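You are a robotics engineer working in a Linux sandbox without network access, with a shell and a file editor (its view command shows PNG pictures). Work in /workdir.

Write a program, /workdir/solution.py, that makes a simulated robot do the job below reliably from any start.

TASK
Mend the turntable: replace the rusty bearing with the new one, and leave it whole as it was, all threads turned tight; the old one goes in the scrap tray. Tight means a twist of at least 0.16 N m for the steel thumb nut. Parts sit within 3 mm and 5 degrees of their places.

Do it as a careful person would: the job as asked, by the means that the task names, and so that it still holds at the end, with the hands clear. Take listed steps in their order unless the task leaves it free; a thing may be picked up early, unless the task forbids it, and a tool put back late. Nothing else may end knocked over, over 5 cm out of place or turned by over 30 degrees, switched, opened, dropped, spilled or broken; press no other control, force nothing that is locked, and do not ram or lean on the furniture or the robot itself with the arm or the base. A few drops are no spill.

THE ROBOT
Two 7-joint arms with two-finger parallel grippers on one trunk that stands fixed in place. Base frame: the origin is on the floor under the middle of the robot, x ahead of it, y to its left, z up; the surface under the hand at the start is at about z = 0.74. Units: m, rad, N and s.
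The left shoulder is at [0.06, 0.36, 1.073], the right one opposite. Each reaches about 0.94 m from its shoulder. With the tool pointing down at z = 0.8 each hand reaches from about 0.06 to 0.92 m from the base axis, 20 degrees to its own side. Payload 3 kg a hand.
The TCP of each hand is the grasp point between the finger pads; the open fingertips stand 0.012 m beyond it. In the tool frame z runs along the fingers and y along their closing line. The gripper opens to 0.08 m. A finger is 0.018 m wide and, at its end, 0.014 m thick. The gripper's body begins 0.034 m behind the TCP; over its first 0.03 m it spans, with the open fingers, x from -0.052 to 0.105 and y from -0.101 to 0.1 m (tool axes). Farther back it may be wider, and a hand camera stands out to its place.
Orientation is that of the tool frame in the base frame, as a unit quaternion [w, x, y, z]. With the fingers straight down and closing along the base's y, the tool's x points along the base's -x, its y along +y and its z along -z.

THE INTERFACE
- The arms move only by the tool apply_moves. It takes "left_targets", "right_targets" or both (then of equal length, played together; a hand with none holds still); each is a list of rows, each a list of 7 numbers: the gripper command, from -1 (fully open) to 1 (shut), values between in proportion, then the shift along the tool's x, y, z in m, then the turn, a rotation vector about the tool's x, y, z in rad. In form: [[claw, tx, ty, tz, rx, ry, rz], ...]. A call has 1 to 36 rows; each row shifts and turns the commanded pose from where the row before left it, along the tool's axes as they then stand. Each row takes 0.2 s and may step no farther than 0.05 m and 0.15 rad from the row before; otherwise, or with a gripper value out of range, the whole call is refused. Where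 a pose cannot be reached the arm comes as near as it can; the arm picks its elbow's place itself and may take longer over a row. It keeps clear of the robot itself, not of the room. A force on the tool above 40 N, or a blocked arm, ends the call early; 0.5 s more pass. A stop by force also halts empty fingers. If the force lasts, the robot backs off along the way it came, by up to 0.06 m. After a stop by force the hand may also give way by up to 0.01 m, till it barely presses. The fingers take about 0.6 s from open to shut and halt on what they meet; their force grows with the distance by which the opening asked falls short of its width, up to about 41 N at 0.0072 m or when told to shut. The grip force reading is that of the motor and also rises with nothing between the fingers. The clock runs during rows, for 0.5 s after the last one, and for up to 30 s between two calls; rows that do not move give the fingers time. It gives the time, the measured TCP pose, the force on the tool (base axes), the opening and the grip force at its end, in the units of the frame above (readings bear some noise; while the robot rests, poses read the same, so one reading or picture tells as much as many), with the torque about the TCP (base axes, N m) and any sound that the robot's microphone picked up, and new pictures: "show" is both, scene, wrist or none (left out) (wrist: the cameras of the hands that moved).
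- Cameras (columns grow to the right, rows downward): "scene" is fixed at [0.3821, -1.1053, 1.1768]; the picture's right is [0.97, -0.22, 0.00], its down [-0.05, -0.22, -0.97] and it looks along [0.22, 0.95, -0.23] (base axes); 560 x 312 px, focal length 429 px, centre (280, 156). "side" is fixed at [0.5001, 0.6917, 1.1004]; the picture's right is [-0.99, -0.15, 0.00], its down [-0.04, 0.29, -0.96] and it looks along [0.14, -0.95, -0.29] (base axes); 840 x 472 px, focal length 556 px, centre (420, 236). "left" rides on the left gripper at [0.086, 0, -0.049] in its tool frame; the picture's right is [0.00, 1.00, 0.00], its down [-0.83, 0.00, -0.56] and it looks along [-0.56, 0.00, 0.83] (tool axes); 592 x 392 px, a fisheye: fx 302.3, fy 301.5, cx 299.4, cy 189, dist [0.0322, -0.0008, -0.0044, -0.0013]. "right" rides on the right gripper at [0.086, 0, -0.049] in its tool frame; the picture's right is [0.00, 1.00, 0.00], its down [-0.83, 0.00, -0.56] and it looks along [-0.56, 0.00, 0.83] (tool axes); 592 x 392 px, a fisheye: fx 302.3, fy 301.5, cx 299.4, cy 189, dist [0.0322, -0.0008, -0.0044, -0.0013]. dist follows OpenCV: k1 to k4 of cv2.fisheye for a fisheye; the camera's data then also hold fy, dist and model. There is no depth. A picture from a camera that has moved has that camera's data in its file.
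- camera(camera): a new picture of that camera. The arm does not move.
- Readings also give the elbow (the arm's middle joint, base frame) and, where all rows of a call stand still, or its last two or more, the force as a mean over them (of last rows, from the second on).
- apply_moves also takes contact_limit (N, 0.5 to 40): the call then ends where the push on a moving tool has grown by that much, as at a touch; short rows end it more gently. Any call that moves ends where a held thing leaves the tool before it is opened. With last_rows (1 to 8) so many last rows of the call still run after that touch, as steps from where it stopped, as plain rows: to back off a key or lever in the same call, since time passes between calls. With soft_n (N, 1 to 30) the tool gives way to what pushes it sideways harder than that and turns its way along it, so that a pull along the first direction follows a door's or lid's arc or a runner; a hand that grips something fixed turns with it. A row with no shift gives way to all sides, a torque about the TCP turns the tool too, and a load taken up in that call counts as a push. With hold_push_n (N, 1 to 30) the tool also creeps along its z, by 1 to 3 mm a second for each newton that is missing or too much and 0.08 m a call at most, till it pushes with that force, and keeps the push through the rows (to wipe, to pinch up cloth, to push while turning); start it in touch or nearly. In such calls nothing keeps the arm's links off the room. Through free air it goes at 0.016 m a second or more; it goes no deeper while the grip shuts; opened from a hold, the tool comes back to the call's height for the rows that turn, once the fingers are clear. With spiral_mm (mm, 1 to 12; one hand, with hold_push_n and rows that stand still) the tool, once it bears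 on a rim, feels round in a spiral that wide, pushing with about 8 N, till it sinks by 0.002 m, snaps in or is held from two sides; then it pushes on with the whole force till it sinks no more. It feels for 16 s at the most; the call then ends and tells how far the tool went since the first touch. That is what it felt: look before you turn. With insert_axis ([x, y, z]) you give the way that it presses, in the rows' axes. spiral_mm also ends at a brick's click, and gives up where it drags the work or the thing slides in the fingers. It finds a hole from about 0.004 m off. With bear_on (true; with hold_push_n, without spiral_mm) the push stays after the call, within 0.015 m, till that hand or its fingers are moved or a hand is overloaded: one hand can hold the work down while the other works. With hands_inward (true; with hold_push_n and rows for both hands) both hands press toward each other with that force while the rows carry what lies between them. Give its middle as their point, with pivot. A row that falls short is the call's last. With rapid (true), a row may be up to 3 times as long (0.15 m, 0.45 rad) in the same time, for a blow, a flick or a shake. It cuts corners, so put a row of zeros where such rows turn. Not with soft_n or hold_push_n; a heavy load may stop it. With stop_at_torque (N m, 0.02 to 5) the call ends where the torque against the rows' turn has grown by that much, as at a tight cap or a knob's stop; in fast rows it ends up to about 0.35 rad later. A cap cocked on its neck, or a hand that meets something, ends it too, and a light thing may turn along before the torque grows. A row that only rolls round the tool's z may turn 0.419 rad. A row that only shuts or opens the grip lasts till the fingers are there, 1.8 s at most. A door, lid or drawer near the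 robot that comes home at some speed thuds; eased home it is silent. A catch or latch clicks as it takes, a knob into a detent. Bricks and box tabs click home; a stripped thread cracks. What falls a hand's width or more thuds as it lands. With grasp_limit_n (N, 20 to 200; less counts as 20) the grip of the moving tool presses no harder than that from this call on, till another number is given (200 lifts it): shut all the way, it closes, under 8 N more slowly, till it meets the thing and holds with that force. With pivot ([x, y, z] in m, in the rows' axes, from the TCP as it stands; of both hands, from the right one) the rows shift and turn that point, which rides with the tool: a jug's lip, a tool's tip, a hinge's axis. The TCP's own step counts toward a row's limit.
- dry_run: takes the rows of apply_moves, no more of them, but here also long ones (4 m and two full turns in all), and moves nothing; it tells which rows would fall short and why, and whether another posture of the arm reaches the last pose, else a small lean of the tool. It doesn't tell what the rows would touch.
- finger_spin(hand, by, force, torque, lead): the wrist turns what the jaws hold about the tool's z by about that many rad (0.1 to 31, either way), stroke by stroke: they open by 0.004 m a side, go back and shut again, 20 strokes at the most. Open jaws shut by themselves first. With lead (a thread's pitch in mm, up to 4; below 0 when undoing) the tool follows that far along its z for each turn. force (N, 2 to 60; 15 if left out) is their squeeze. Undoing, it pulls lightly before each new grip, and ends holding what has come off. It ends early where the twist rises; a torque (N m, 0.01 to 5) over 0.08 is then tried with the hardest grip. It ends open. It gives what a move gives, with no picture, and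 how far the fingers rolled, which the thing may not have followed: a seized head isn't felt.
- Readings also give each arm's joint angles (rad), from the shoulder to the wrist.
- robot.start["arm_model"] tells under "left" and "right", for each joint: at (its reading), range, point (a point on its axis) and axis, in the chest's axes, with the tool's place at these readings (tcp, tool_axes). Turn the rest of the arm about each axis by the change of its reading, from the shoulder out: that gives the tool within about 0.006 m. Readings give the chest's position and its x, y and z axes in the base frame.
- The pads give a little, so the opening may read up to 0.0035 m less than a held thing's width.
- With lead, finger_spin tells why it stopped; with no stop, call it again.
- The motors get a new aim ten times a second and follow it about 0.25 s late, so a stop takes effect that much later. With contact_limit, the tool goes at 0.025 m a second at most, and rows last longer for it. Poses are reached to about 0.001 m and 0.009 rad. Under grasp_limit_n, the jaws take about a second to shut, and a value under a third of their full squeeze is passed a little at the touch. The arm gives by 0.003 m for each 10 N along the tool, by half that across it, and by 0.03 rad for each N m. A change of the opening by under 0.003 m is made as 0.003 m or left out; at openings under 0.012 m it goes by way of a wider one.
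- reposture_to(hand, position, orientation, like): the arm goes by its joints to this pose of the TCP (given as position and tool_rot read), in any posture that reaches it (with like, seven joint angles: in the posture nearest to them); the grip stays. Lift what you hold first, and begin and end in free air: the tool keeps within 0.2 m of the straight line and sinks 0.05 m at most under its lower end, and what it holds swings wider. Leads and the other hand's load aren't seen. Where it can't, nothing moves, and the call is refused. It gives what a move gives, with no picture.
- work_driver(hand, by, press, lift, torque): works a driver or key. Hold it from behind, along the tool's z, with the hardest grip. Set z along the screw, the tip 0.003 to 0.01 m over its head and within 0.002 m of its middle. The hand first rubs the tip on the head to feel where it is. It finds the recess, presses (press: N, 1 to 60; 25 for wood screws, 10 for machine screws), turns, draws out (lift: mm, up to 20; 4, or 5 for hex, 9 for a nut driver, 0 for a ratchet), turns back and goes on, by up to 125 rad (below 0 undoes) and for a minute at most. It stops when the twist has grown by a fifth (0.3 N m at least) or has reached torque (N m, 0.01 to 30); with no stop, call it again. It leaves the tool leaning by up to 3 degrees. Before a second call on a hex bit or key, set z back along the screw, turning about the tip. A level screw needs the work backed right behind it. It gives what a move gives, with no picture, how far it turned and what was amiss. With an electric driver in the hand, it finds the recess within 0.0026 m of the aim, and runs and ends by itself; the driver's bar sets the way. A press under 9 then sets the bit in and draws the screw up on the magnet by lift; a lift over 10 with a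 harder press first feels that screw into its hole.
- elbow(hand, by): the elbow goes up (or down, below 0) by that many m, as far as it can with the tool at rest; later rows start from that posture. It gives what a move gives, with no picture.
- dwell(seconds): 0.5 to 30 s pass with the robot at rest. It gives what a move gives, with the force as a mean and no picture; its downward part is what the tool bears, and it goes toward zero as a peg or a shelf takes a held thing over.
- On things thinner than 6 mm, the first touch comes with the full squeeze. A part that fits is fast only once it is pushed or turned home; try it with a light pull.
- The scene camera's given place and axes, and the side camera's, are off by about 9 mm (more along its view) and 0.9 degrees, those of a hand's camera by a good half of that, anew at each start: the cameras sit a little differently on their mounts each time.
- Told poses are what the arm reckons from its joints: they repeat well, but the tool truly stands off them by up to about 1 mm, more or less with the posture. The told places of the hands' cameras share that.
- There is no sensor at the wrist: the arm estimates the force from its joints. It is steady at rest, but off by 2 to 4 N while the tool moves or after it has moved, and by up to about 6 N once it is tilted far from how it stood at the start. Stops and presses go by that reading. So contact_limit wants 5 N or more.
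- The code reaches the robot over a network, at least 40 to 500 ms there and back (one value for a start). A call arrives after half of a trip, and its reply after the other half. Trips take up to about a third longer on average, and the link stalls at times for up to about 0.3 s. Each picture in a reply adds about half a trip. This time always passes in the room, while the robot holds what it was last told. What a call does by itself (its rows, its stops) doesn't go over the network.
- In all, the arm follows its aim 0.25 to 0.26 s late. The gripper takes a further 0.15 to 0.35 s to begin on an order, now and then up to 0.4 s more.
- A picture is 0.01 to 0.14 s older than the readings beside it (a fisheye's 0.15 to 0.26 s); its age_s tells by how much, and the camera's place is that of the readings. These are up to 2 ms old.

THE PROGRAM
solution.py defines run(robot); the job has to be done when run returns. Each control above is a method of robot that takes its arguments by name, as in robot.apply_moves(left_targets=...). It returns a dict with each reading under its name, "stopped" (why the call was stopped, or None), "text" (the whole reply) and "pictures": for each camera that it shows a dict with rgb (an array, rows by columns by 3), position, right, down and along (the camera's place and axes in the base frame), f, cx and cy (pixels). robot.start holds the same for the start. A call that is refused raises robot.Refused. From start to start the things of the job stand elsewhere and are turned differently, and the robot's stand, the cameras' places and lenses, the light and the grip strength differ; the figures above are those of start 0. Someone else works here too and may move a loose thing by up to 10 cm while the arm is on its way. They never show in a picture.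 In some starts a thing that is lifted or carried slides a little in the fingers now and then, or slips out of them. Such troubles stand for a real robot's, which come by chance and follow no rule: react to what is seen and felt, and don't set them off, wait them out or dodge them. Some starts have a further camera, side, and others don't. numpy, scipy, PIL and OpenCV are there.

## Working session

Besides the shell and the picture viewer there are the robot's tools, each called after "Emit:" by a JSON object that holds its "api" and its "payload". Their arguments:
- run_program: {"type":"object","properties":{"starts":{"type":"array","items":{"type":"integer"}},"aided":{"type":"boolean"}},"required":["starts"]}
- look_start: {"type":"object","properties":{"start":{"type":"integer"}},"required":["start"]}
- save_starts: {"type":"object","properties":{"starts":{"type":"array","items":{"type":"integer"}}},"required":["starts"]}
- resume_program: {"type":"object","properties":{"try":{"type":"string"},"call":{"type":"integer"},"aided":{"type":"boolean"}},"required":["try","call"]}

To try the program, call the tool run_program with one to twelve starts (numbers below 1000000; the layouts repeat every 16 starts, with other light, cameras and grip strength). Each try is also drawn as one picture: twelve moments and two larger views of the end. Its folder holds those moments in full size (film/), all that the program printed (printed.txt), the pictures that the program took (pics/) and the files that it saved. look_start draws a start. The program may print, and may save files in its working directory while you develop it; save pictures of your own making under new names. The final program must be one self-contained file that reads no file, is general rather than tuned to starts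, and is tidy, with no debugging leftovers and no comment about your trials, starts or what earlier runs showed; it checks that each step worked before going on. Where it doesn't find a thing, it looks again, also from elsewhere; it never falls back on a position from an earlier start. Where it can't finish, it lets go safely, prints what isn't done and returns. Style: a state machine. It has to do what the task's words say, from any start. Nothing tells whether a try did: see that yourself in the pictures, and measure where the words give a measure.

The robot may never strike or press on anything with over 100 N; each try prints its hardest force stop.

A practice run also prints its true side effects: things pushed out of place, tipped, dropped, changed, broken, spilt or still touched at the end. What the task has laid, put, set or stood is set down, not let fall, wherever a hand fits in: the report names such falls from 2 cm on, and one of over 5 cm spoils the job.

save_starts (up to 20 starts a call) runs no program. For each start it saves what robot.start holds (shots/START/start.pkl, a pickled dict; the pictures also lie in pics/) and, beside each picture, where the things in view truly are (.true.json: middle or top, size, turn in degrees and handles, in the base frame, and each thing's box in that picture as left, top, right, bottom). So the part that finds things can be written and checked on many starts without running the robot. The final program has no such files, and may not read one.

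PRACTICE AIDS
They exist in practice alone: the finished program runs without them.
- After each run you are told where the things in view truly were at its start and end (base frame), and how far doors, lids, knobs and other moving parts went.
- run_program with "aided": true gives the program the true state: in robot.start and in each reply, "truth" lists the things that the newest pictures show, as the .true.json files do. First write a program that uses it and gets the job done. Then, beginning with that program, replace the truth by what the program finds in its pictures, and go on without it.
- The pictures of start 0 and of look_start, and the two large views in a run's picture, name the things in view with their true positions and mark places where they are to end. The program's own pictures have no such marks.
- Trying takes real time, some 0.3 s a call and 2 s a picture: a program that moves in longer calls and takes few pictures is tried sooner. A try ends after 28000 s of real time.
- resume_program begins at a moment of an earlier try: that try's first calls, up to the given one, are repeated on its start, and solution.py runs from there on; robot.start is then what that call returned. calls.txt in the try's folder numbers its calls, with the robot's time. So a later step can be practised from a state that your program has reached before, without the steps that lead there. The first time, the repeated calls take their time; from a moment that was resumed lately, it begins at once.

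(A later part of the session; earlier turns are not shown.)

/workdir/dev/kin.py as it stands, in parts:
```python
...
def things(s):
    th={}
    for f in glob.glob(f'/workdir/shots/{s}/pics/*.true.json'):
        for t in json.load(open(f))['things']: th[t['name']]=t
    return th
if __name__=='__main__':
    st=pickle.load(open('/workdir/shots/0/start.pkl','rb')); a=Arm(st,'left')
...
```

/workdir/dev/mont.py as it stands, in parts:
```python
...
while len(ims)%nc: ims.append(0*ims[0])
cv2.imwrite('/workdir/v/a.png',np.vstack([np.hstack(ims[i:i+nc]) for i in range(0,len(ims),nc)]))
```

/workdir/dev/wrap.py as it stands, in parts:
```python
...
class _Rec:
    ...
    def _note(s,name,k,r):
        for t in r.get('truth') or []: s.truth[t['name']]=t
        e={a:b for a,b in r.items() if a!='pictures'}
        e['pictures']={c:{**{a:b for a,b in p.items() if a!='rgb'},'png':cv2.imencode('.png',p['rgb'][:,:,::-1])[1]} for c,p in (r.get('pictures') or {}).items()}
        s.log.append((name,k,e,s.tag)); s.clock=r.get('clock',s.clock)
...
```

```bash
cd /workdir && cat > dev/lg.py <<'EOF'
import sys,pickle,cv2,numpy as np,glob
def load(run):
    f=glob.glob('/workdir/runs/*%s/log.pkl'%run) or glob.glob('/workdir/runs/%s*/log.pkl'%run)
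    return pickle.load(open(sorted(f)[-1],'rb'))
def pic(p):
    q={k:(np.array(v) if isinstance(v,list) else v) for k,v in p.items() if k!='png'}
    q['rgb']=cv2.imdecode(p['png'],1)[:,:,::-1].copy(); return q
def shots(log):
    last=None; truth={}; out=[]
    for i,(n,k,r,tag) in enumerate(log):
        if 'clock' in r: last=r
        for t in r.get('truth') or []: truth[t['name']]=t
        for c,p in r['pictures'].items(): out.append(dict(i=i,tag=tag,cam=c,p=p,last=last,truth=dict(truth)))
    return out
def montage(ims,nc,path='/workdir/v/a.png',sc=1.0):
    h=max(i.shape[0] for i in ims); w=max(i.shape[1] for i in ims); o=[]
    for i in ims:
        if i.ndim==2: i=np.dstack([i]*3)
        z=np.zeros((h,w,3),np.uint8); z[:i.shape[0],:i.shape[1]]=i; o.append(z)
    while len(o)%nc: o.append(0*o[0])
    m=np.vstack([np.hstack(o[i:i+nc]) for i in range(0,len(o),nc)])
    if sc!=1: m=cv2.resize(m,None,fx=sc,fy=sc,interpolation=cv2.INTER_AREA if sc<1 else cv2.INTER_CUBIC)
    cv2.imwrite(path,m[:,:,::-1])
def label(im,t):
    im=np.ascontiguousarray(im); cv2.putText(im,t,(6,18),0,0.55,(0,0,0),3); cv2.putText(im,t,(6,18),0,0.55,(255,255,0),1); return im
if __name__=='__main__':
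    S=shots(load(sys.argv[1])); sc=float(sys.argv[2]); nc=int(sys.argv[3]); ims=[]
    for t in sys.argv[4:]:
        for s in S:
            if (t.isdigit() and s['i']==int(t)) or (not t.isdigit() and s['tag'].startswith(t)): ims.append(label(pic(s['p'])['rgb'],'%d %s'%(s['i'],s['tag'])))
    montage(ims,nc,sc=sc)
EOF
python3 dev/lg.py 012_start3 1 3 cal nut0 nut1 tight "off0 red" "off0 steel"; ls runs/012_start3 runs/008_start0; grep -l "left the tool" runs/*/printed.txt
```

```text
runs/008_start0:
calls.txt
film
film.png
n-15_0.pkl
n0_-15.pkl
n0_0.pkl
n0_10.pkl
n0_20.pkl
n10_0.pkl
n20_0.pkl
pics
printed.txt
solution.py
v.pkl

runs/012_start3:
calls.txt
film
film.png
log.pkl
pics
printed.txt
solution.py
runs/007_start0/printed.txt
```

View /workdir/v/a.png

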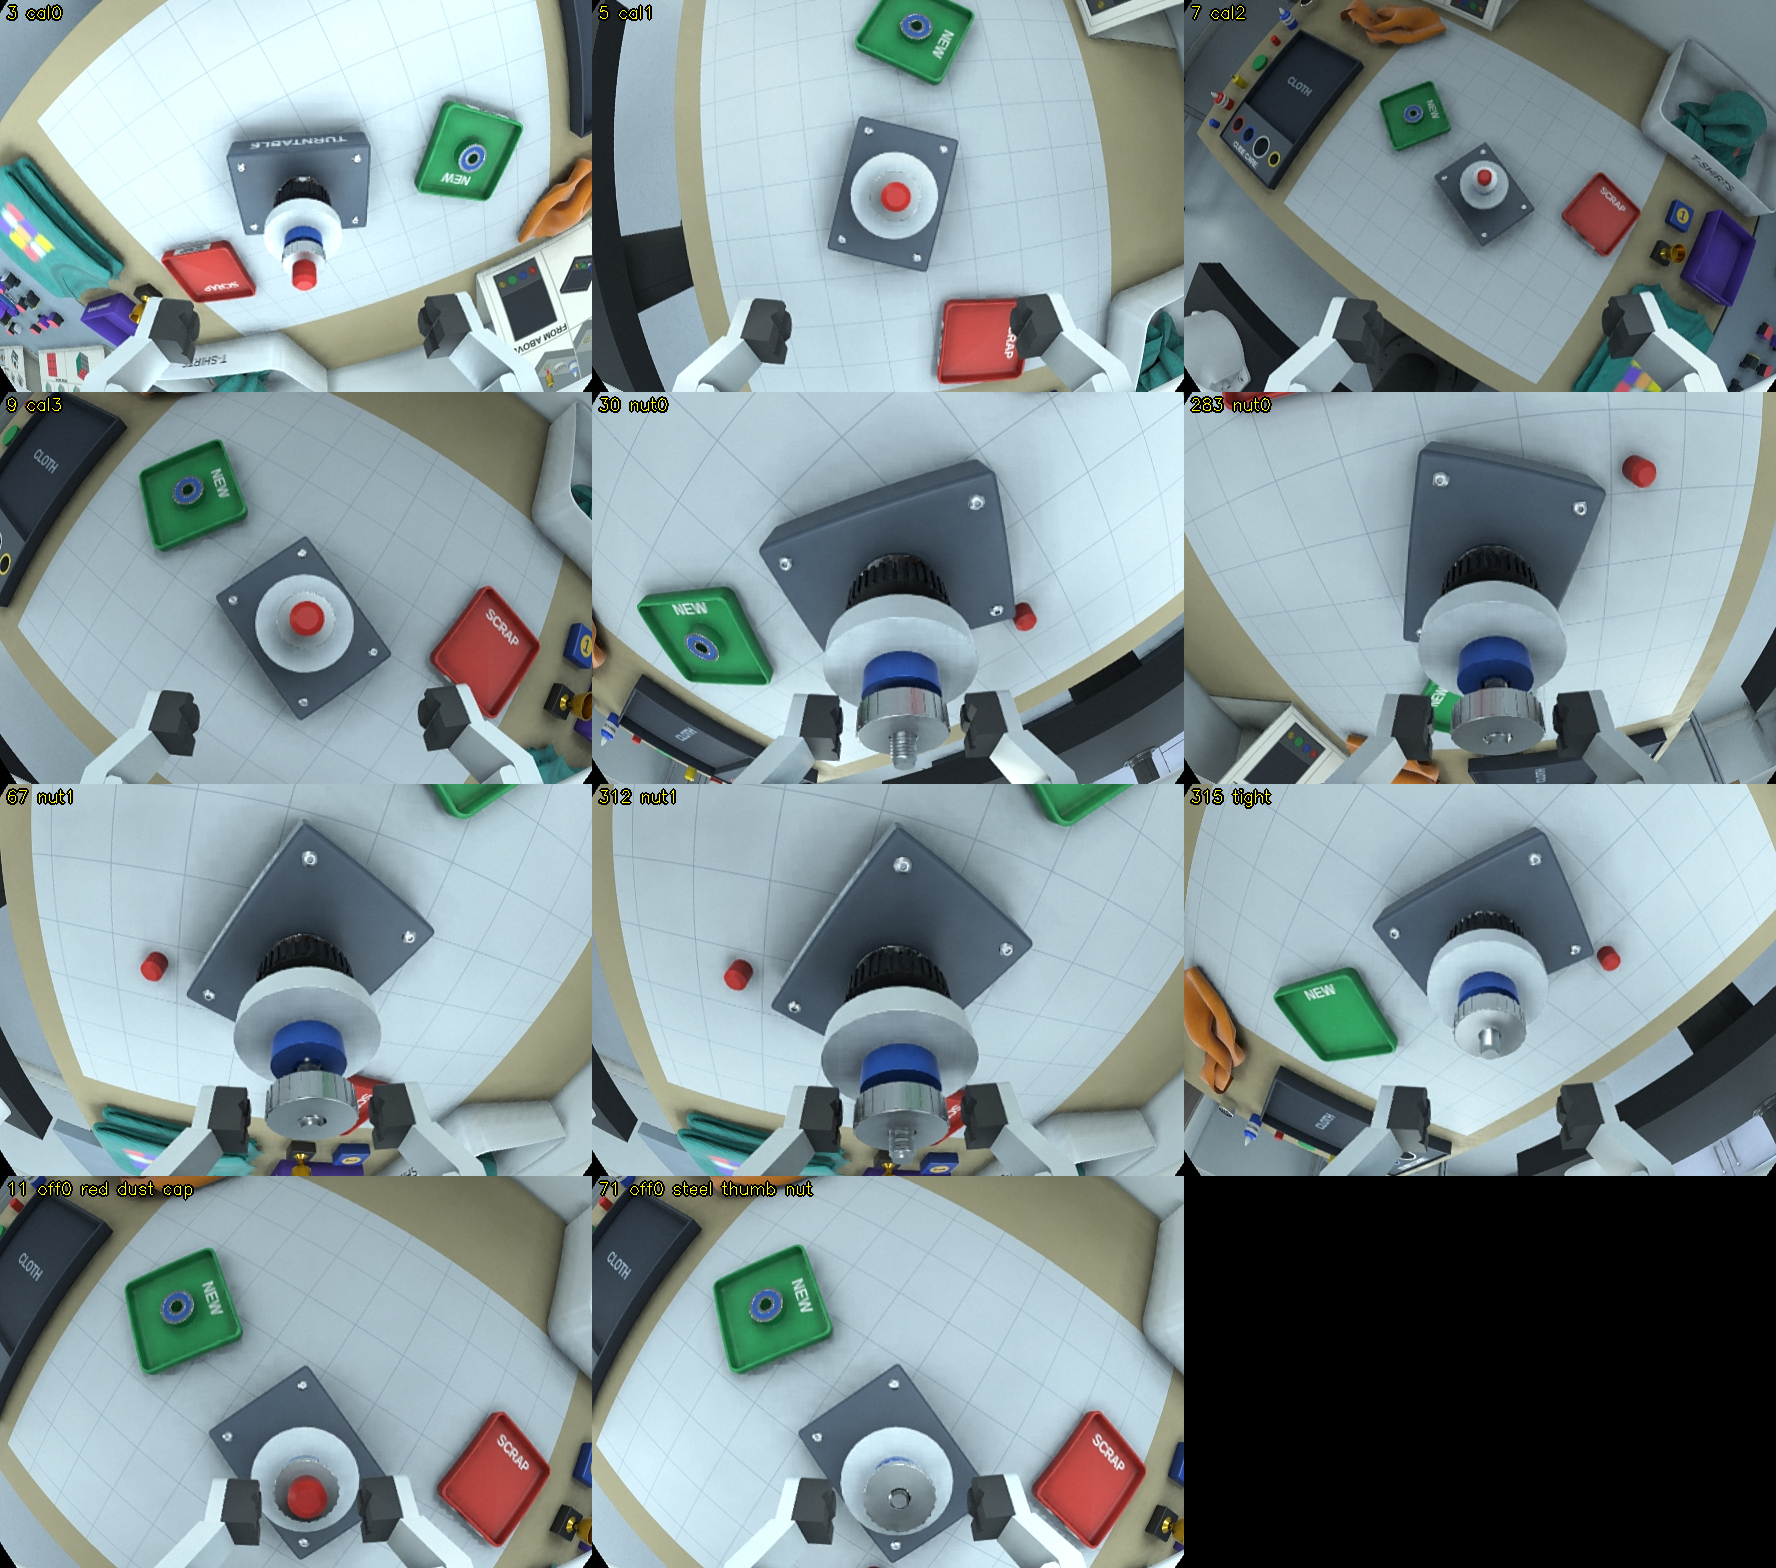

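```bash
cd /workdir && cat > /tmp/m.py <<'EOF'
import sys; sys.path.insert(0,'/workdir/dev')
from lg import *
S=shots(load('012_start3')); ims=[]
for n in ['red','steel','blue','white','brass','black','new']:
    for t in ['fetch0','fetch1','fetch2','on0','on1']:
        s=[s for s in S if s['tag'].startswith(t+' '+n)][0]
        ims.append(label(pic(s['p'])['rgb'][172:392,130:470],s['tag']))
montage(ims,5)
EOF
python3 /tmp/m.py; cat runs/007_start0/printed.txt | tail -30 | cut -c1-400
```

```text
move t=155.1 [ 0.719  -0.0024  0.8155] F [1.2, 3.1, 1.7] Tz -0.37 o 0.0416 0.2 q [-0.23  0.48 -1.56]
grip t=157.1 [ 0.719  -0.0024  0.8155] F [1.3, 3.1, 1.6] Tz -0.37 o 0.0213 25.4 q [-0.23  0.48 -1.56]
move t=161.3 [ 0.7191 -0.0025  0.89  ] F [-1.0, 4.2, 0.4] Tz -0.52 o 0.0213 25.5 q [-0.25  0.55 -1.62]
   TRUTH turntable base [0.719, -0.003, 0.802] -146.0 0 [0.74, 0.863]
   TRUTH brass sleeve [0.719, -0.003, 0.882] -145.0 0 [0.873, 0.891]
move t=166.8 [ 0.5389 -0.0397  0.7573] F [-1.5, 3.5, 4.1] Tz -0.59 o 0.0213 25.3 q [-0.36  0.2  -1.3 ]
     ["stopped in row 8 (left hand): the force on the tool changed by as much as was asked; the commanded pose now lies on the row's line, as far along as the tool got"]
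grip t=168.0 [ 0.5389 -0.0397  0.7573] F [-1.5, 3.7, 3.9] Tz -0.59 o 0.0423 0.0 q [-0.36  0.2  -1.3 ]
   TRUTH brass sleeve [0.539, -0.04, 0.749] -155.0 0 [0.74, 0.758]
move t=177.4 [ 0.7198 -0.0025  0.8013] F [-0.2, 3.6, 2.5] Tz -0.46 o 0.0683 0.0 q [-0.24  0.48 -1.54]
grip t=179.4 [ 0.7199 -0.0027  0.8014] F [-0.6, 3.7, 5.2] Tz -0.53 o 0.047 22.9 q [-0.24  0.48 -1.54]
move t=183.9 [ 0.7197 -0.0021  0.8897] F [-0.5, 3.8, 0.4] Tz -0.37 o 0.047 23.2 q [-0.26  0.55 -1.62]
   TRUTH turntable base [0.719, -0.003, 0.802] -146.0 0 [0.74, 0.863]
   TRUTH black index disc [0.719, -0.003, 0.879] -146.0 0 [0.872, 0.886]
move t=189.8 [ 0.5108 -0.1198  0.7576] F [-0.4, 6.2, 3.2] Tz -0.54 o 0.047 22.8 q [-0.39  0.27 -1.31]
     ["stopped in row 8 (left hand): the force on the tool changed by as much as was asked; the commanded pose now lies on the row's line, as far along as the tool got"]
grip t=190.9 [ 0.5108 -0.1198  0.7575] F [-0.3, 6.3, 3.0] Tz -0.53 o 0.068 0.1 q [-0.39  0.27 -1.31]
   TRUTH black index disc [0.51, -0.12, 0.747] -163.0 0 [0.74, 0.754]
move t=199.7 [ 0.7196 -0.0028  0.7878] F [-0.2, 3.6, 4.7] Tz -0.27 o 0.0521 0.0 q [-0.27  0.47 -1.52]
grip t=201.5 [ 0.7196 -0.0028  0.7876] F [0.4, 3.1, 3.5] Tz -0.41 o 0.0416 22.0 q [-0.27  0.47 -1.52]
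move t=202.6 [ 0.7202 -0.0023  0.7906] F [-0.3, 5.8, 7.8] Tz -0.51 o 0.0316 6.0 q [-0.27  0.47 -1.52]
     ["stopped in row 2 (left hand): the force on the tool changed by as much as was asked; the commanded pose now lies on the row's line, as far along as the tool got"]
   TRUTH turntable base [0.719, -0.003, 0.802] -145.0 0 [0.74, 0.863]
   TRUTH rusty bearing [0.719, -0.003, 0.778] -145.0 0 [0.772, 0.784]
move t=205.4 [ 0.7029 -0.1557  0.8723] F [-4.8, 4.0, 4.8] Tz -0.48 o 0.0307 24.4 q [-0.31  0.56 -1.72]
     ['stopped in row 3 (left hand): the force on the tool passed its limit at 40 N (the readings are from after the stop); the commanded pose is now the measured one']
move t=206.6 [ 0.7031 -0.156   0.8725] F [-5.5, 4.9, 5.2] Tz -0.57 o 0.0307 24.3 q [-0.32  0.56 -1.72]
     ["stopped in row 3 (left hand): the force on the tool changed by as much as was asked; the commanded pose now lies on the row's line, as far along as the tool got"]
grip t=207.8 [ 0.7044 -0.1551  0.8723] F [-1.2, 2.9, 3.6] Tz -0.49 o 0.0517 0.0 q [-0.32  0.56 -1.73]
   TRUTH rusty bearing [0.59, -0.206, 0.748] -173.0 0 [0.742, 0.754]
```

View /workdir/v/a.png

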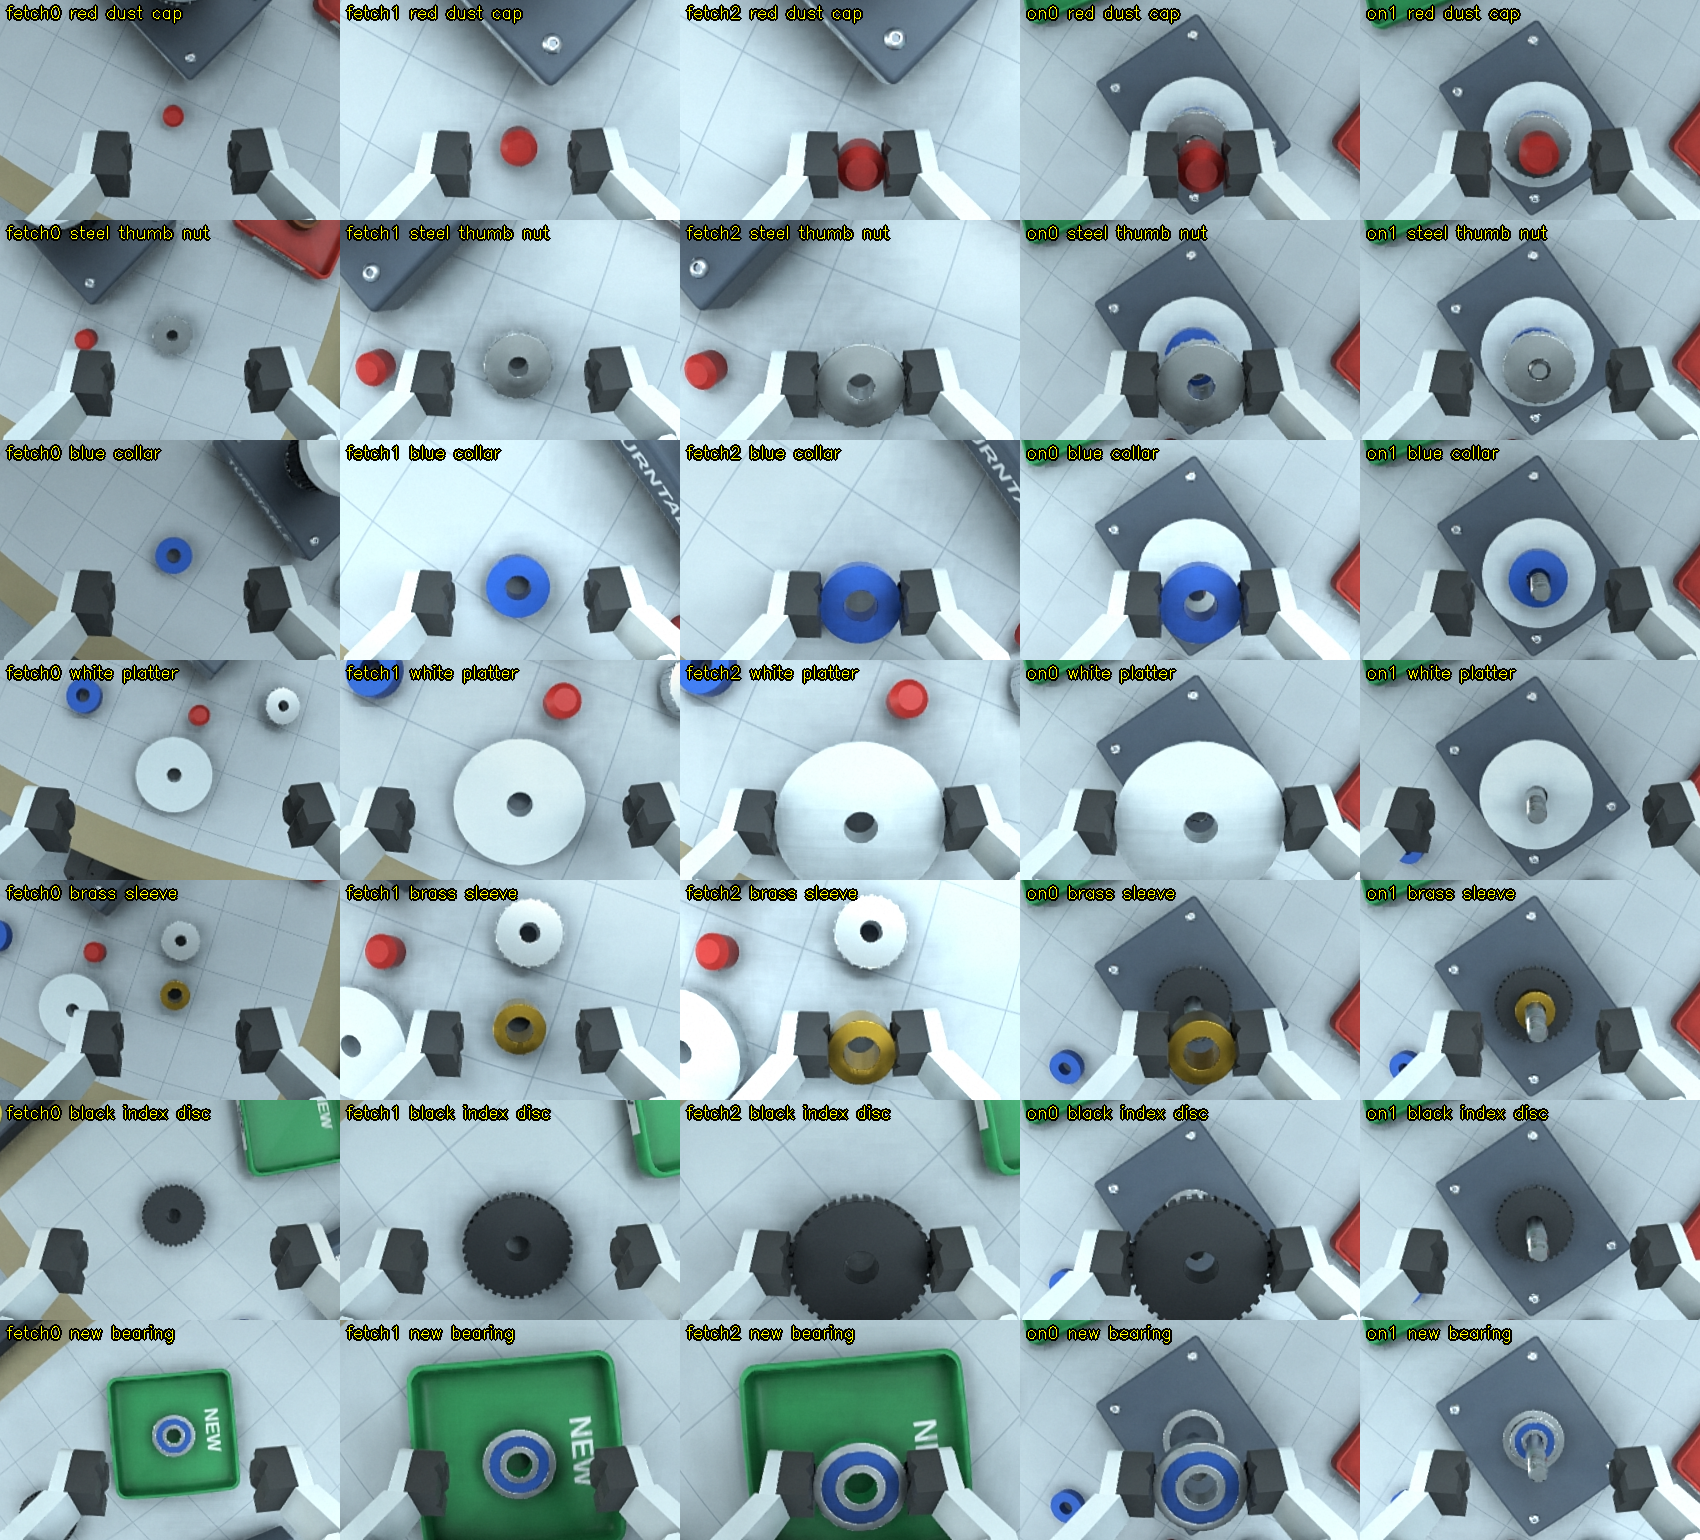

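Emit:
{"api": "save_starts", "payload": {"starts": [16,17,18,19,20,21,22,23,24,25,26,27,28,29,30,31,46,62,43,59]}}

```text
shots/16: start.pkl, pics/000_scene.true.json, pics/000_right.true.json, pics/000_left.true.json, pics/000_side.true.json
shots/17: start.pkl, pics/000_scene.true.json, pics/000_right.true.json, pics/000_left.true.json, pics/000_side.true.json
shots/18: start.pkl, pics/000_scene.true.json, pics/000_right.true.json, pics/000_left.true.json, pics/000_side.true.json
shots/19: start.pkl, pics/000_scene.true.json, pics/000_right.true.json, pics/000_left.true.json, pics/000_side.true.json
shots/20: start.pkl, pics/000_scene.true.json, pics/000_right.true.json, pics/000_left.true.json, pics/000_side.true.json
shots/21: start.pkl, pics/000_scene.true.json, pics/000_right.true.json, pics/000_left.true.json, pics/000_side.true.json
shots/22: start.pkl, pics/000_scene.true.json, pics/000_right.true.json, pics/000_left.true.json, pics/000_side.true.json
shots/23: start.pkl, pics/000_scene.true.json, pics/000_right.true.json, pics/000_left.true.json, pics/000_side.true.json
shots/24: start.pkl, pics/000_scene.true.json, pics/000_right.true.json, pics/000_left.true.json, pics/000_side.true.json
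shots/25: start.pkl, pics/000_scene.true.json, pics/000_right.true.json, pics/000_left.true.json, pics/000_side.true.json
shots/26: start.pkl, pics/000_scene.true.json, pics/000_right.true.json, pics/000_left.true.json, pics/000_side.true.json
shots/27: start.pkl, pics/000_scene.true.json, pics/000_right.true.json, pics/000_left.true.json, pics/000_side.true.json
shots/28: start.pkl, pics/000_scene.true.json, pics/000_right.true.json, pics/000_left.true.json, pics/000_side.true.json
shots/29: start.pkl, pics/000_scene.true.json, pics/000_right.true.json, pics/000_left.true.json, pics/000_side.true.json
shots/30: start.pkl, pics/000_scene.true.json, pics/000_right.true.json, pics/000_left.true.json, pics/000_side.true.json
shots/31: start.pkl, pics/000_scene.true.json, pics/000_right.true.json, pics/000_left.true.json, pics/000_side.true.json
shots/46: start.pkl, pics/000_scene.true.json, pics/000_right.true.json, pics/000_left.true.json, pics/000_side.true.json
shots/62: start.pkl, pics/000_scene.true.json, pics/000_right.true.json, pics/000_left.true.json, pics/000_side.true.json
shots/43: start.pkl, pics/000_scene.true.json, pics/000_right.true.json, pics/000_left.true.json, pics/000_side.true.json
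shots/59: start.pkl, pics/000_scene.true.json, pics/000_right.true.json, pics/000_left.true.json, pics/000_side.true.json
```

```bash
cd /workdir && cat > /tmp/t.py <<'EOF'
import sys; sys.path.insert(0,'/workdir/dev')
from kin import *
for s in sorted(map(int,__import__('os').listdir('/workdir/shots')),key=lambda s:(s%16,s)):
    th=things(s); d=pickle.load(open(f'/workdir/shots/{s}/start.pkl','rb'))
    T=np.array(th['turntable base']['centre']); N=np.array(th['new bearing']['centre']); S=np.array(th['turn scrap']['top'])
    ds=lambda p:'%.3f/%.3f'%(np.hypot(p[0]-.06,p[1]-.36),np.hypot(p[0]-.06,p[1]+.36))
    print(s,T,th['turntable base']['yaw'],ds(T),'N',N[:2],ds(N),'S',S[:2],ds(S),d['chest position'][2],len(d['pictures']))
EOF
python3 /tmp/t.py
```

```text
0 [ 0.719 -0.003  0.802] -146.0 0.752/0.749 N [0.629 0.206] 0.589/0.803 S [ 0.705 -0.151] 0.823/0.678 1.073 4
16 [ 0.719 -0.003  0.802] -146.0 0.752/0.749 N [0.629 0.206] 0.589/0.803 S [ 0.705 -0.151] 0.823/0.678 1.0729 4
1 [ 0.626 -0.013  0.802] -114.0 0.678/0.664 N [0.655 0.157] 0.629/0.788 S [ 0.676 -0.212] 0.841/0.634 1.0729 4
17 [ 0.626 -0.014  0.802] -114.0 0.678/0.663 N [0.655 0.157] 0.629/0.788 S [ 0.676 -0.212] 0.841/0.634 1.073 4
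2 [0.738 0.047 0.802] -84.0 0.747/0.791 N [0.713 0.243] 0.663/0.889 S [ 0.671 -0.107] 0.769/0.661 1.073 4
18 [0.738 0.047 0.802] -84.0 0.747/0.791 N [0.713 0.243] 0.663/0.889 S [ 0.671 -0.107] 0.769/0.661 1.0731 4
3 [0.588 0.1   0.802] -112.0 0.589/0.700 N [0.634 0.263] 0.582/0.847 S [ 0.662 -0.065] 0.737/0.670 1.073 4
19 [0.588 0.1   0.802] -112.0 0.589/0.700 N [0.634 0.263] 0.582/0.847 S [ 0.662 -0.065] 0.737/0.670 1.0732 4
4 [0.756 0.064 0.802] -93.0 0.756/0.815 N [0.708 0.249] 0.657/0.889 S [ 0.758 -0.09 ] 0.830/0.748 1.0731 4
20 [0.756 0.064 0.802] -93.0 0.756/0.815 N [0.708 0.249] 0.657/0.889 S [ 0.758 -0.09 ] 0.830/0.748 1.073 4
5 [ 0.62  -0.016  0.802] -46.0 0.675/0.657 N [0.681 0.151] 0.655/0.804 S [ 0.658 -0.178] 0.804/0.625 1.0731 4
21 [ 0.62  -0.016  0.802] -46.0 0.675/0.657 N [0.681 0.151] 0.655/0.804 S [ 0.658 -0.178] 0.804/0.625 1.0729 4
6 [0.633 0.053 0.802] -49.0 0.650/0.706 N [0.661 0.265] 0.608/0.867 S [ 0.712 -0.096] 0.796/0.703 1.073 4
22 [0.633 0.053 0.802] -49.0 0.650/0.706 N [0.661 0.265] 0.608/0.867 S [ 0.712 -0.096] 0.796/0.703 1.073 4
7 [0.599 0.122 0.802] -105.0 0.589/0.723 N [0.65  0.339] 0.590/0.915 S [ 0.671 -0.047] 0.734/0.687 1.073 4
23 [0.599 0.123 0.802] -105.0 0.589/0.724 N [0.65  0.339] 0.590/0.915 S [ 0.671 -0.046] 0.734/0.687 1.073 4
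8 [0.551 0.101 0.802] -115.0 0.555/0.673 N [0.775 0.182] 0.737/0.897 S [ 0.713 -0.043] 0.767/0.726 1.0731 4
24 [0.551 0.101 0.802] -115.0 0.555/0.673 N [0.775 0.182] 0.737/0.897 S [ 0.713 -0.043] 0.767/0.726 1.0732 4
9 [ 0.543 -0.043  0.802] -90.0 0.629/0.578 N [0.521 0.151] 0.506/0.688 S [ 0.532 -0.167] 0.707/0.510 1.073 4
25 [ 0.543 -0.043  0.802] -90.0 0.629/0.578 N [0.521 0.151] 0.506/0.688 S [ 0.532 -0.167] 0.707/0.510 1.073 4
10 [0.605 0.114 0.802] -115.0 0.598/0.722 N [0.637 0.323] 0.578/0.894 S [ 0.568 -0.059] 0.659/0.590 1.0729 4
26 [0.605 0.114 0.802] -115.0 0.598/0.722 N [0.636 0.323] 0.577/0.893 S [ 0.568 -0.059] 0.659/0.590 1.073 4
11 [0.758 0.083 0.802] -59.0 0.751/0.827 N [0.693 0.236] 0.645/0.869 S [ 0.686 -0.107] 0.781/0.675 1.073 4
27 [0.758 0.083 0.802] -59.0 0.751/0.827 N [0.694 0.236] 0.646/0.870 S [ 0.686 -0.107] 0.781/0.675 1.0729 4
43 [0.758 0.083 0.802] -59.0 0.751/0.827 N [0.693 0.236] 0.645/0.869 S [ 0.686 -0.107] 0.781/0.675 1.0729 4
59 [0.758 0.083 0.802] -59.0 0.751/0.827 N [0.693 0.236] 0.645/0.869 S [ 0.686 -0.107] 0.781/0.675 1.073 4
12 [0.701 0.004 0.802] -73.0 0.733/0.737 N [0.7   0.158] 0.671/0.823 S [ 0.661 -0.146] 0.786/0.638 1.073 4
28 [0.701 0.004 0.802] -73.0 0.733/0.737 N [0.7   0.158] 0.671/0.823 S [ 0.661 -0.146] 0.786/0.638 1.0733 4
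13 [ 0.767 -0.048  0.802] -67.0 0.816/0.773 N [0.656 0.195] 0.618/0.814 S [ 0.616 -0.14 ] 0.748/0.598 1.073 4
29 [ 0.767 -0.048  0.802] -67.0 0.816/0.773 N [0.656 0.195] 0.618/0.814 S [ 0.616 -0.14 ] 0.748/0.598 1.073 4
14 [ 0.788 -0.017  0.802] -75.0 0.820/0.805 N [0.769 0.139] 0.743/0.867 S [ 0.706 -0.187] 0.846/0.669 1.0729 4
30 [ 0.788 -0.017  0.802] -75.0 0.820/0.805 N [0.769 0.139] 0.743/0.867 S [ 0.706 -0.187] 0.846/0.669 1.0731 4
46 [ 0.788 -0.017  0.802] -75.0 0.820/0.805 N [0.769 0.139] 0.743/0.867 S [ 0.706 -0.187] 0.846/0.669 1.0731 4
62 [ 0.788 -0.017  0.802] -75.0 0.820/0.805 N [0.769 0.139] 0.743/0.867 S [ 0.706 -0.187] 0.846/0.669 1.073 4
15 [0.736 0.056 0.802] -117.0 0.741/0.794 N [0.685 0.195] 0.646/0.836 S [ 0.701 -0.14 ] 0.813/0.678 1.073 4
31 [0.736 0.056 0.802] -117.0 0.741/0.794 N [0.685 0.195] 0.646/0.836 S [ 0.701 -0.14 ] 0.813/0.678 1.073 4
```

```bash
cd /workdir && cat > /tmp/t.py <<'EOF'
import sys; sys.path.insert(0,'/workdir/dev')
from lg import *
from scipy.spatial.transform import Rotation as Rot
np.set_printoptions(precision=1,suppress=True,linewidth=200)
L=load('012_start3'); h='left'
def pose(r):
    w,x,y,z=r[h+'_tool_rot']; return np.array(r[h+'_position']),Rot.from_quat([x,y,z,w]).as_matrix()
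p,R=pose(L[0][2]); clk=0
for i,(n,k,r,tag) in enumerate(L[:125]):
    if n!='apply_moves' or h+'_targets' not in k: continue
    p0=p.copy()
    for row in k[h+'_targets']:
        p=p+R@row[1:4]; R=R@Rot.from_rotvec(row[4:]).as_matrix()
    m,M=pose(r)
    if r['stopped']: d=p-p0; p=p0+d*((m-p0)@d)/(d@d)
    if i<31 or i>66: print(i,tag[:12],len(k[h+'_targets']),'dt %.1f'%(r['clock']-clk),'mv',(p-p0)*1e3,'e',(m-p)*1e3,Rot.from_matrix(M@R.T).as_rotvec()*1e3,'F',r[h+'_contact_force'],'S' if r['stopped'] else '')
    clk=r['clock']
EOF
python3 /tmp/t.py
```

```text
2  6 dt 5.8 mv [  43.7 -129.3  -75.4] e [-0.1 -0.2  0.1] [-2.   4.  -2.3] F [-0.7, 0.3, -1.2] 
4 cal0 12 dt 3.6 mv [ 53.2 -72.9  -3.4] e [-0.2 -0.7 -0.1] [ 2.2 -0.5 -1.8] F [-0.2, -0.3, 1.7] 
6 cal1 9 dt 2.9 mv [-82.2 -15.1 145.7] e [-0.5 -0.2 -0.1] [ 0.8 -1.4 -1.3] F [-0.9, -0.2, 0.5] 
8 cal2 7 dt 2.5 mv [  53.7   36.  -176.5] e [-0.4  0.1  0.5] [ 0.2  0.3 -1.1] F [-2.7, -0.3, 1.1] 
10 cal3 4 dt 1.8 mv [ 34.3  23.1 -15.1] e [-0.5 -0.6  0.3] [3.8 1.4 0.4] F [-1.3, -0.5, 0.3] 
12 off0 red dus 6 dt 2.3 mv [  0.1   0.  -22. ] e [-0.3 -0.4  0.5] [3.8 1.4 0.4] F [-1.4, -3.1, 1.5] 
13 off0 red dus 1 dt 1.4 mv [0. 0. 0.] e [-0.5  0.1  0.6] [ 2.   0.9 -0.4] F [-3.2, 0.0, 2.2] 
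14 off0 red dus 5 dt 1.7 mv [-0.1 -0.  15. ] e [-0.5 -0.6  0.6] [3.8 1.4 0.4] F [-0.6, -0.3, 1.3] 
16 off1 red dus 3 dt 1.9 mv [-93.  -40.   -0.5] e [-1.2 -0.1  0.2] [ 2.8 -1.  -1.7] F [-0.5, -0.4, 1.6] 
17 off1 red dus 3 dt 1.4 mv [   0.5    0.2 -118. ] e [-0.9 -1.   0.6] [ 2.  -1.2  0.1] F [-1.7, -2.7, 2.1] 
18 off1 red dus 7 dt 1.9 mv [  0.    0.  -10.5] e [-0.8 -1.  -0. ] [ 2.4  0.8 -1.5] F [-2.6, -1.0, 1.9] S
20 down0 red du 1 dt 1.7 mv [0. 0. 0.] e [-0.7 -1.  -0. ] [ 2.4  0.8 -1.5] F [-2.4, -1.0, 1.8] 
21 down0 red du 2 dt 1.1 mv [-0.1 -0.1 30.9] e [-0.3 -0.5 -0.4] [ 2.4  0.8 -1.5] F [0.9, -1.7, 2.1] 
23 down1 red du 3 dt 1.7 mv [-0.4 -0.2 98. ] e [-0.9 -0.2 -0.6] [ 4.2  1.2 -0.7] F [-1.4, 1.6, 1.5] 
24 down1 red du 1 dt 0.9 mv [-0. -0. 12.] e [-0.5 -0.  -0.2] [ 2.  -1.2  0.1] F [-0.8, -1.0, 1.4] 
25 down1 red du 6 dt 2.0 mv [93.  40.  -4.5] e [-0.4 -0.   0.2] [1.1 0.8 0.5] F [-0.4, 0.6, 0.0] 
26 down1 red du 5 dt 1.7 mv [0. 0. 0.] e [-0.4 -0.2  0. ] [ 1.6 -3.7 -3. ] F [-1.2, 0.4, 0.4] 
27 down1 red du 10 dt 2.8 mv [  0.2   0.1 -41. ] e [-0.4 -0.7 -0.4] [-0.3 -3.   0.8] F [0.1, -1.1, 0.1] 
28 down1 red du 1 dt 0.9 mv [-0.3  0.4 -0. ] e [-0.7 -0.1 -0.3] [-0.3 -3.   0.8] F [1.0, -1.2, -0.5] 
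29 down1 red du 1 dt 1.0 mv [ 0.3 -0.6  0. ] e [-0.4 -0.5 -0.3] [-0.3 -3.   0.8] F [1.4, -0.8, -0.4] 
68 nut1 1 dt 1.3 mv [-0.1 -0.1 33.5] e [ 0.  -0.3  1.2] [ 1.6 -1.2 -0.6] F [-0.1, -0.7, 0.1] 
69 nut1 4 dt 1.5 mv [0. 0. 0.] e [-0.5 -0.4  1. ] [ 1.1  0.8 -8.4] F [1.1, -0.1, -0.2] 
70 nut1 8 dt 2.4 mv [ 0.  0. -7.] e [-0.3 -0.6  1.4] [ 1.   0.6 -2.9] F [-2.9, -2.1, 1.3] 
72 off0 steel t 6 dt 2.3 mv [  0.1   0.  -22.8] e [-0.4 -0.7  1.4] [ 0.2  3.1 -3.2] F [-0.3, -1.6, 1.8] 
73 off0 steel t 1 dt 0.9 mv [-0.2  0.6  0. ] e [-0.8 -0.1  1.4] [ 2.   3.6 -2.4] F [-0.6, -1.7, 1.6] 
74 off0 steel t 1 dt 0.9 mv [ 0.4 -0.6  0. ] e [-0.4 -0.5  1.7] [ 2.   3.6 -2.4] F [-0.1, -1.9, 1.8] 
75 off0 steel t 1 dt 1.9 mv [0. 0. 0.] e [-0.6 -0.1  1.6] [ 2.   3.6 -2.4] F [-0.3, -1.8, 1.6] 
76 off0 steel t 6 dt 2.0 mv [-0.1 -0.  22.8] e [-0.7 -0.4  1.6] [ 2.   3.6 -2.4] F [-2.1, -1.2, -0.6] 
78 off1 steel t 3 dt 1.7 mv [ -63.  -100.    -0.5] e [-1.4 -0.7  1.8] [ 2.7  1.7 -1.7] F [1.1, -1.8, 0.2] 
79 off1 steel t 3 dt 1.5 mv [   0.5    0.2 -118. ] e [-1.1 -0.6  1.6] [1.6 3.4 0.2] F [-1.0, 0.2, 0.4] 
80 off1 steel t 7 dt 2.1 mv [ 0.   0.  -9.6] e [-0.8 -0.7 -0. ] [1.6 3.4 0.2] F [-0.9, -0.7, 0.7] S
82 down0 steel  1 dt 1.7 mv [0. 0. 0.] e [-0.7 -0.7 -0. ] [1.6 3.4 0.2] F [-0.7, -0.7, 0.9] 
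83 down0 steel  2 dt 1.1 mv [-0.1 -0.1 29.6] e [-0.8 -0.2 -0.2] [1.6 3.4 0.2] F [-2.8, -3.1, 2.1] 
85 down1 steel  3 dt 1.7 mv [-0.4 -0.2 98. ] e [-0.1 -0.3 -0.2] [-0.2  3.  -0.5] F [-1.0, -0.7, 1.1] 
86 down1 steel  5 dt 1.8 mv [ 63.  100.    0.5] e [-0.5  0.4 -0.9] [ 2.2  2.9 -1.9] F [0.7, -2.4, 1.1] 
88 off0 blue co 10 dt 3.1 mv [  0.2   0.1 -42. ] e [-0.6 -0.1 -0.9] [ 2.   3.6 -2.4] F [-1.0, -1.5, 2.4] 
89 off0 blue co 1 dt 2.0 mv [0. 0. 0.] e [-0.6 -0.  -0.8] [ 2.   3.6 -2.4] F [-1.1, -1.5, 2.5] 
90 off0 blue co 10 dt 2.8 mv [-0.2 -0.1 42. ] e [-0.9 -0.1 -0.6] [ 2.   3.6 -2.4] F [-2.4, -2.6, 0.3] 
92 off1 blue co 4 dt 1.9 mv [-113.    50.    -0.4] e [-0.3 -0.5 -0.4] [-0.8 -1.1  2.3] F [-1.8, -4.4, 0.1] 
93 off1 blue co 3 dt 1.3 mv [   0.5    0.2 -118. ] e [-1.1 -0.5  0.1] [-1.1 -1.2 -2. ] F [-1.1, -2.9, 1.5] 
94 off1 blue co 7 dt 1.9 mv [ 0.   0.  -9.6] e [-0.6 -0.2 -0. ] [-0.6  0.9  0.7] F [-0.5, -1.0, 1.3] S
96 down0 blue c 1 dt 1.6 mv [0. 0. 0.] e [-0.6 -0.2 -0. ] [-1.3 -0.5 -2.5] F [-0.6, -1.0, 1.4] 
97 down0 blue c 2 dt 1.3 mv [-0.1 -0.1 29.5] e [-0.5 -0.8 -0. ] [-1.3 -0.5 -2.5] F [-1.7, -1.2, 1.2] 
99 down1 blue c 3 dt 1.7 mv [-0.4 -0.2 98. ] e [-0.9  0.2 -0.3] [-1.3 -0.5 -2.5] F [0.1, -0.5, 0.2] 
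100 down1 blue c 6 dt 1.9 mv [113.  -50.    0.4] e [-0.6 -0.3  0.3] [ 1.5  2.6 -0.1] F [-0.8, -2.0, 2.3] 
102 off0 white p 12 dt 3.6 mv [  0.2   0.1 -54. ] e [-0.3 -0.5 -0.9] [ 1.5  2.6 -0.1] F [0.0, -1.4, 0.7] 
103 off0 white p 1 dt 0.9 mv [-0.6  0.3 -0. ] e [ 0.2 -0.8 -0.8] [ 1.5  2.6 -0.1] F [0.0, -1.5, 0.7] 
104 off0 white p 1 dt 0.9 mv [-0.5  0.3 -0. ] e [-0.7 -0.5 -1. ] [ 1.5  2.6 -0.1] F [-0.4, -1.4, 1.3] 
105 off0 white p 1 dt 2.1 mv [0. 0. 0.] e [-0.5 -0.5 -1.1] [ 1.5  2.6 -0.1] F [-0.2, -1.4, 1.5] 
106 off0 white p 12 dt 3.2 mv [-0.2 -0.1 54. ] e [-0.9 -0.1 -0.5] [ 1.5  2.6 -0.1] F [-0.8, -1.8, 0.1] 
108 off1 white p 4 dt 1.9 mv [-143.   -40.    -0.7] e [-0.7 -0.2  0. ] [ 0.7 -3.3 -1.9] F [-0.3, -1.9, -0.4] 
109 off1 white p 3 dt 1.3 mv [   0.5    0.2 -118. ] e [-0.7 -0.3  0.2] [-1.8 -3.8 -0.8] F [-0.8, -2.8, 1.1] 
110 off1 white p 7 dt 2.2 mv [  0.    0.  -12.5] e [-0.2 -0.3 -0. ] [-1.8 -3.8 -0.8] F [-0.9, -1.4, 2.0] S
112 down0 white  1 dt 1.5 mv [0. 0. 0.] e [-0.2 -0.3 -0. ] [-2.4 -1.2 -1. ] F [-0.8, -1.4, 1.9] 
113 down0 white  2 dt 1.1 mv [-0.1 -0.1 32.8] e [-1.   0.  -0.2] [-2.4 -1.2 -1. ] F [-2.2, -2.0, 2.4] 
115 down1 white  3 dt 1.7 mv [-0.4 -0.2 98. ] e [-0.6 -0.1  0.1] [-1.6 -1.  -2.8] F [-2.2, -1.8, 1.8] 
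116 down1 white  6 dt 1.9 mv [143.   40.    0.7] e [-0.7 -0.1  0.1] [0.9 4.4 0.1] F [-2.1, -1.8, 1.6] 
118 off0 brass s 16 dt 4.2 mv [  0.3   0.1 -72. ] e [-0.3 -0.6 -0.9] [0.9 4.4 0.1] F [-1.7, 0.1, 1.1] 
119 off0 brass s 1 dt 1.1 mv [ 0.4 -0.2  0. ] e [-0.6 -0.4 -0.7] [0.9 4.4 0.1] F [-1.7, 0.2, 1.1] 
120 off0 brass s 1 dt 1.3 mv [0. 0. 0.] e [-0.7 -0.4 -0.8] [0.9 4.4 0.1] F [-1.7, -0.1, 1.4] 
121 off0 brass s 16 dt 4.0 mv [-0.3 -0.1 72. ] e [-0.4  0.1 -0.1] [0.9 4.4 0.1] F [-1.1, -1.2, -0.1] 
123 off1 brass s 4 dt 1.9 mv [-103.  -110.    -0.6] e [-0.8 -0.7  0.1] [ 0.1 -1.4 -0.4] F [-0.3, -0.2, 0.8] 
124 off1 brass s 3 dt 1.5 mv [   0.5    0.2 -118. ] e [-0.6 -0.7 -0.1] [-2.5 -1.8  0.6] F [-0.4, -1.0, 1.9] 
```

```bash
cd /workdir && cat > /tmp/m.py <<'EOF'
import sys; sys.path.insert(0,'/workdir/dev')
from lg import *
ims=[]
for s in range(16,32):
    d=pickle.load(open(f'/workdir/shots/{s}/start.pkl','rb'))
    c='left' if s%2 else 'right'
    ims.append(label(d['pictures'][c]['rgb'].copy(),f'{s} {c}'))
montage(ims,4,sc=0.8)
print({k:v for k,v in d['pictures']['left'].items() if k!='rgb'})
EOF
python3 /tmp/m.py
```

```text
{'position': array([0.439 , 0.1959, 1.1173]), 'right': array([1.1e-03, 1.0e+00, 5.0e-04]), 'down': array([ 0.8273, -0.0012,  0.5618]), 'along': array([ 5.618e-01, -2.000e-04, -8.273e-01]), 'f': 302.3, 'cx': 299.4, 'cy': 189.0, 'fy': 301.5, 'dist': array([ 0.0322, -0.0008, -0.0044, -0.0013]), 'model': 'fisheye', 'age_s': 0.209}
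```

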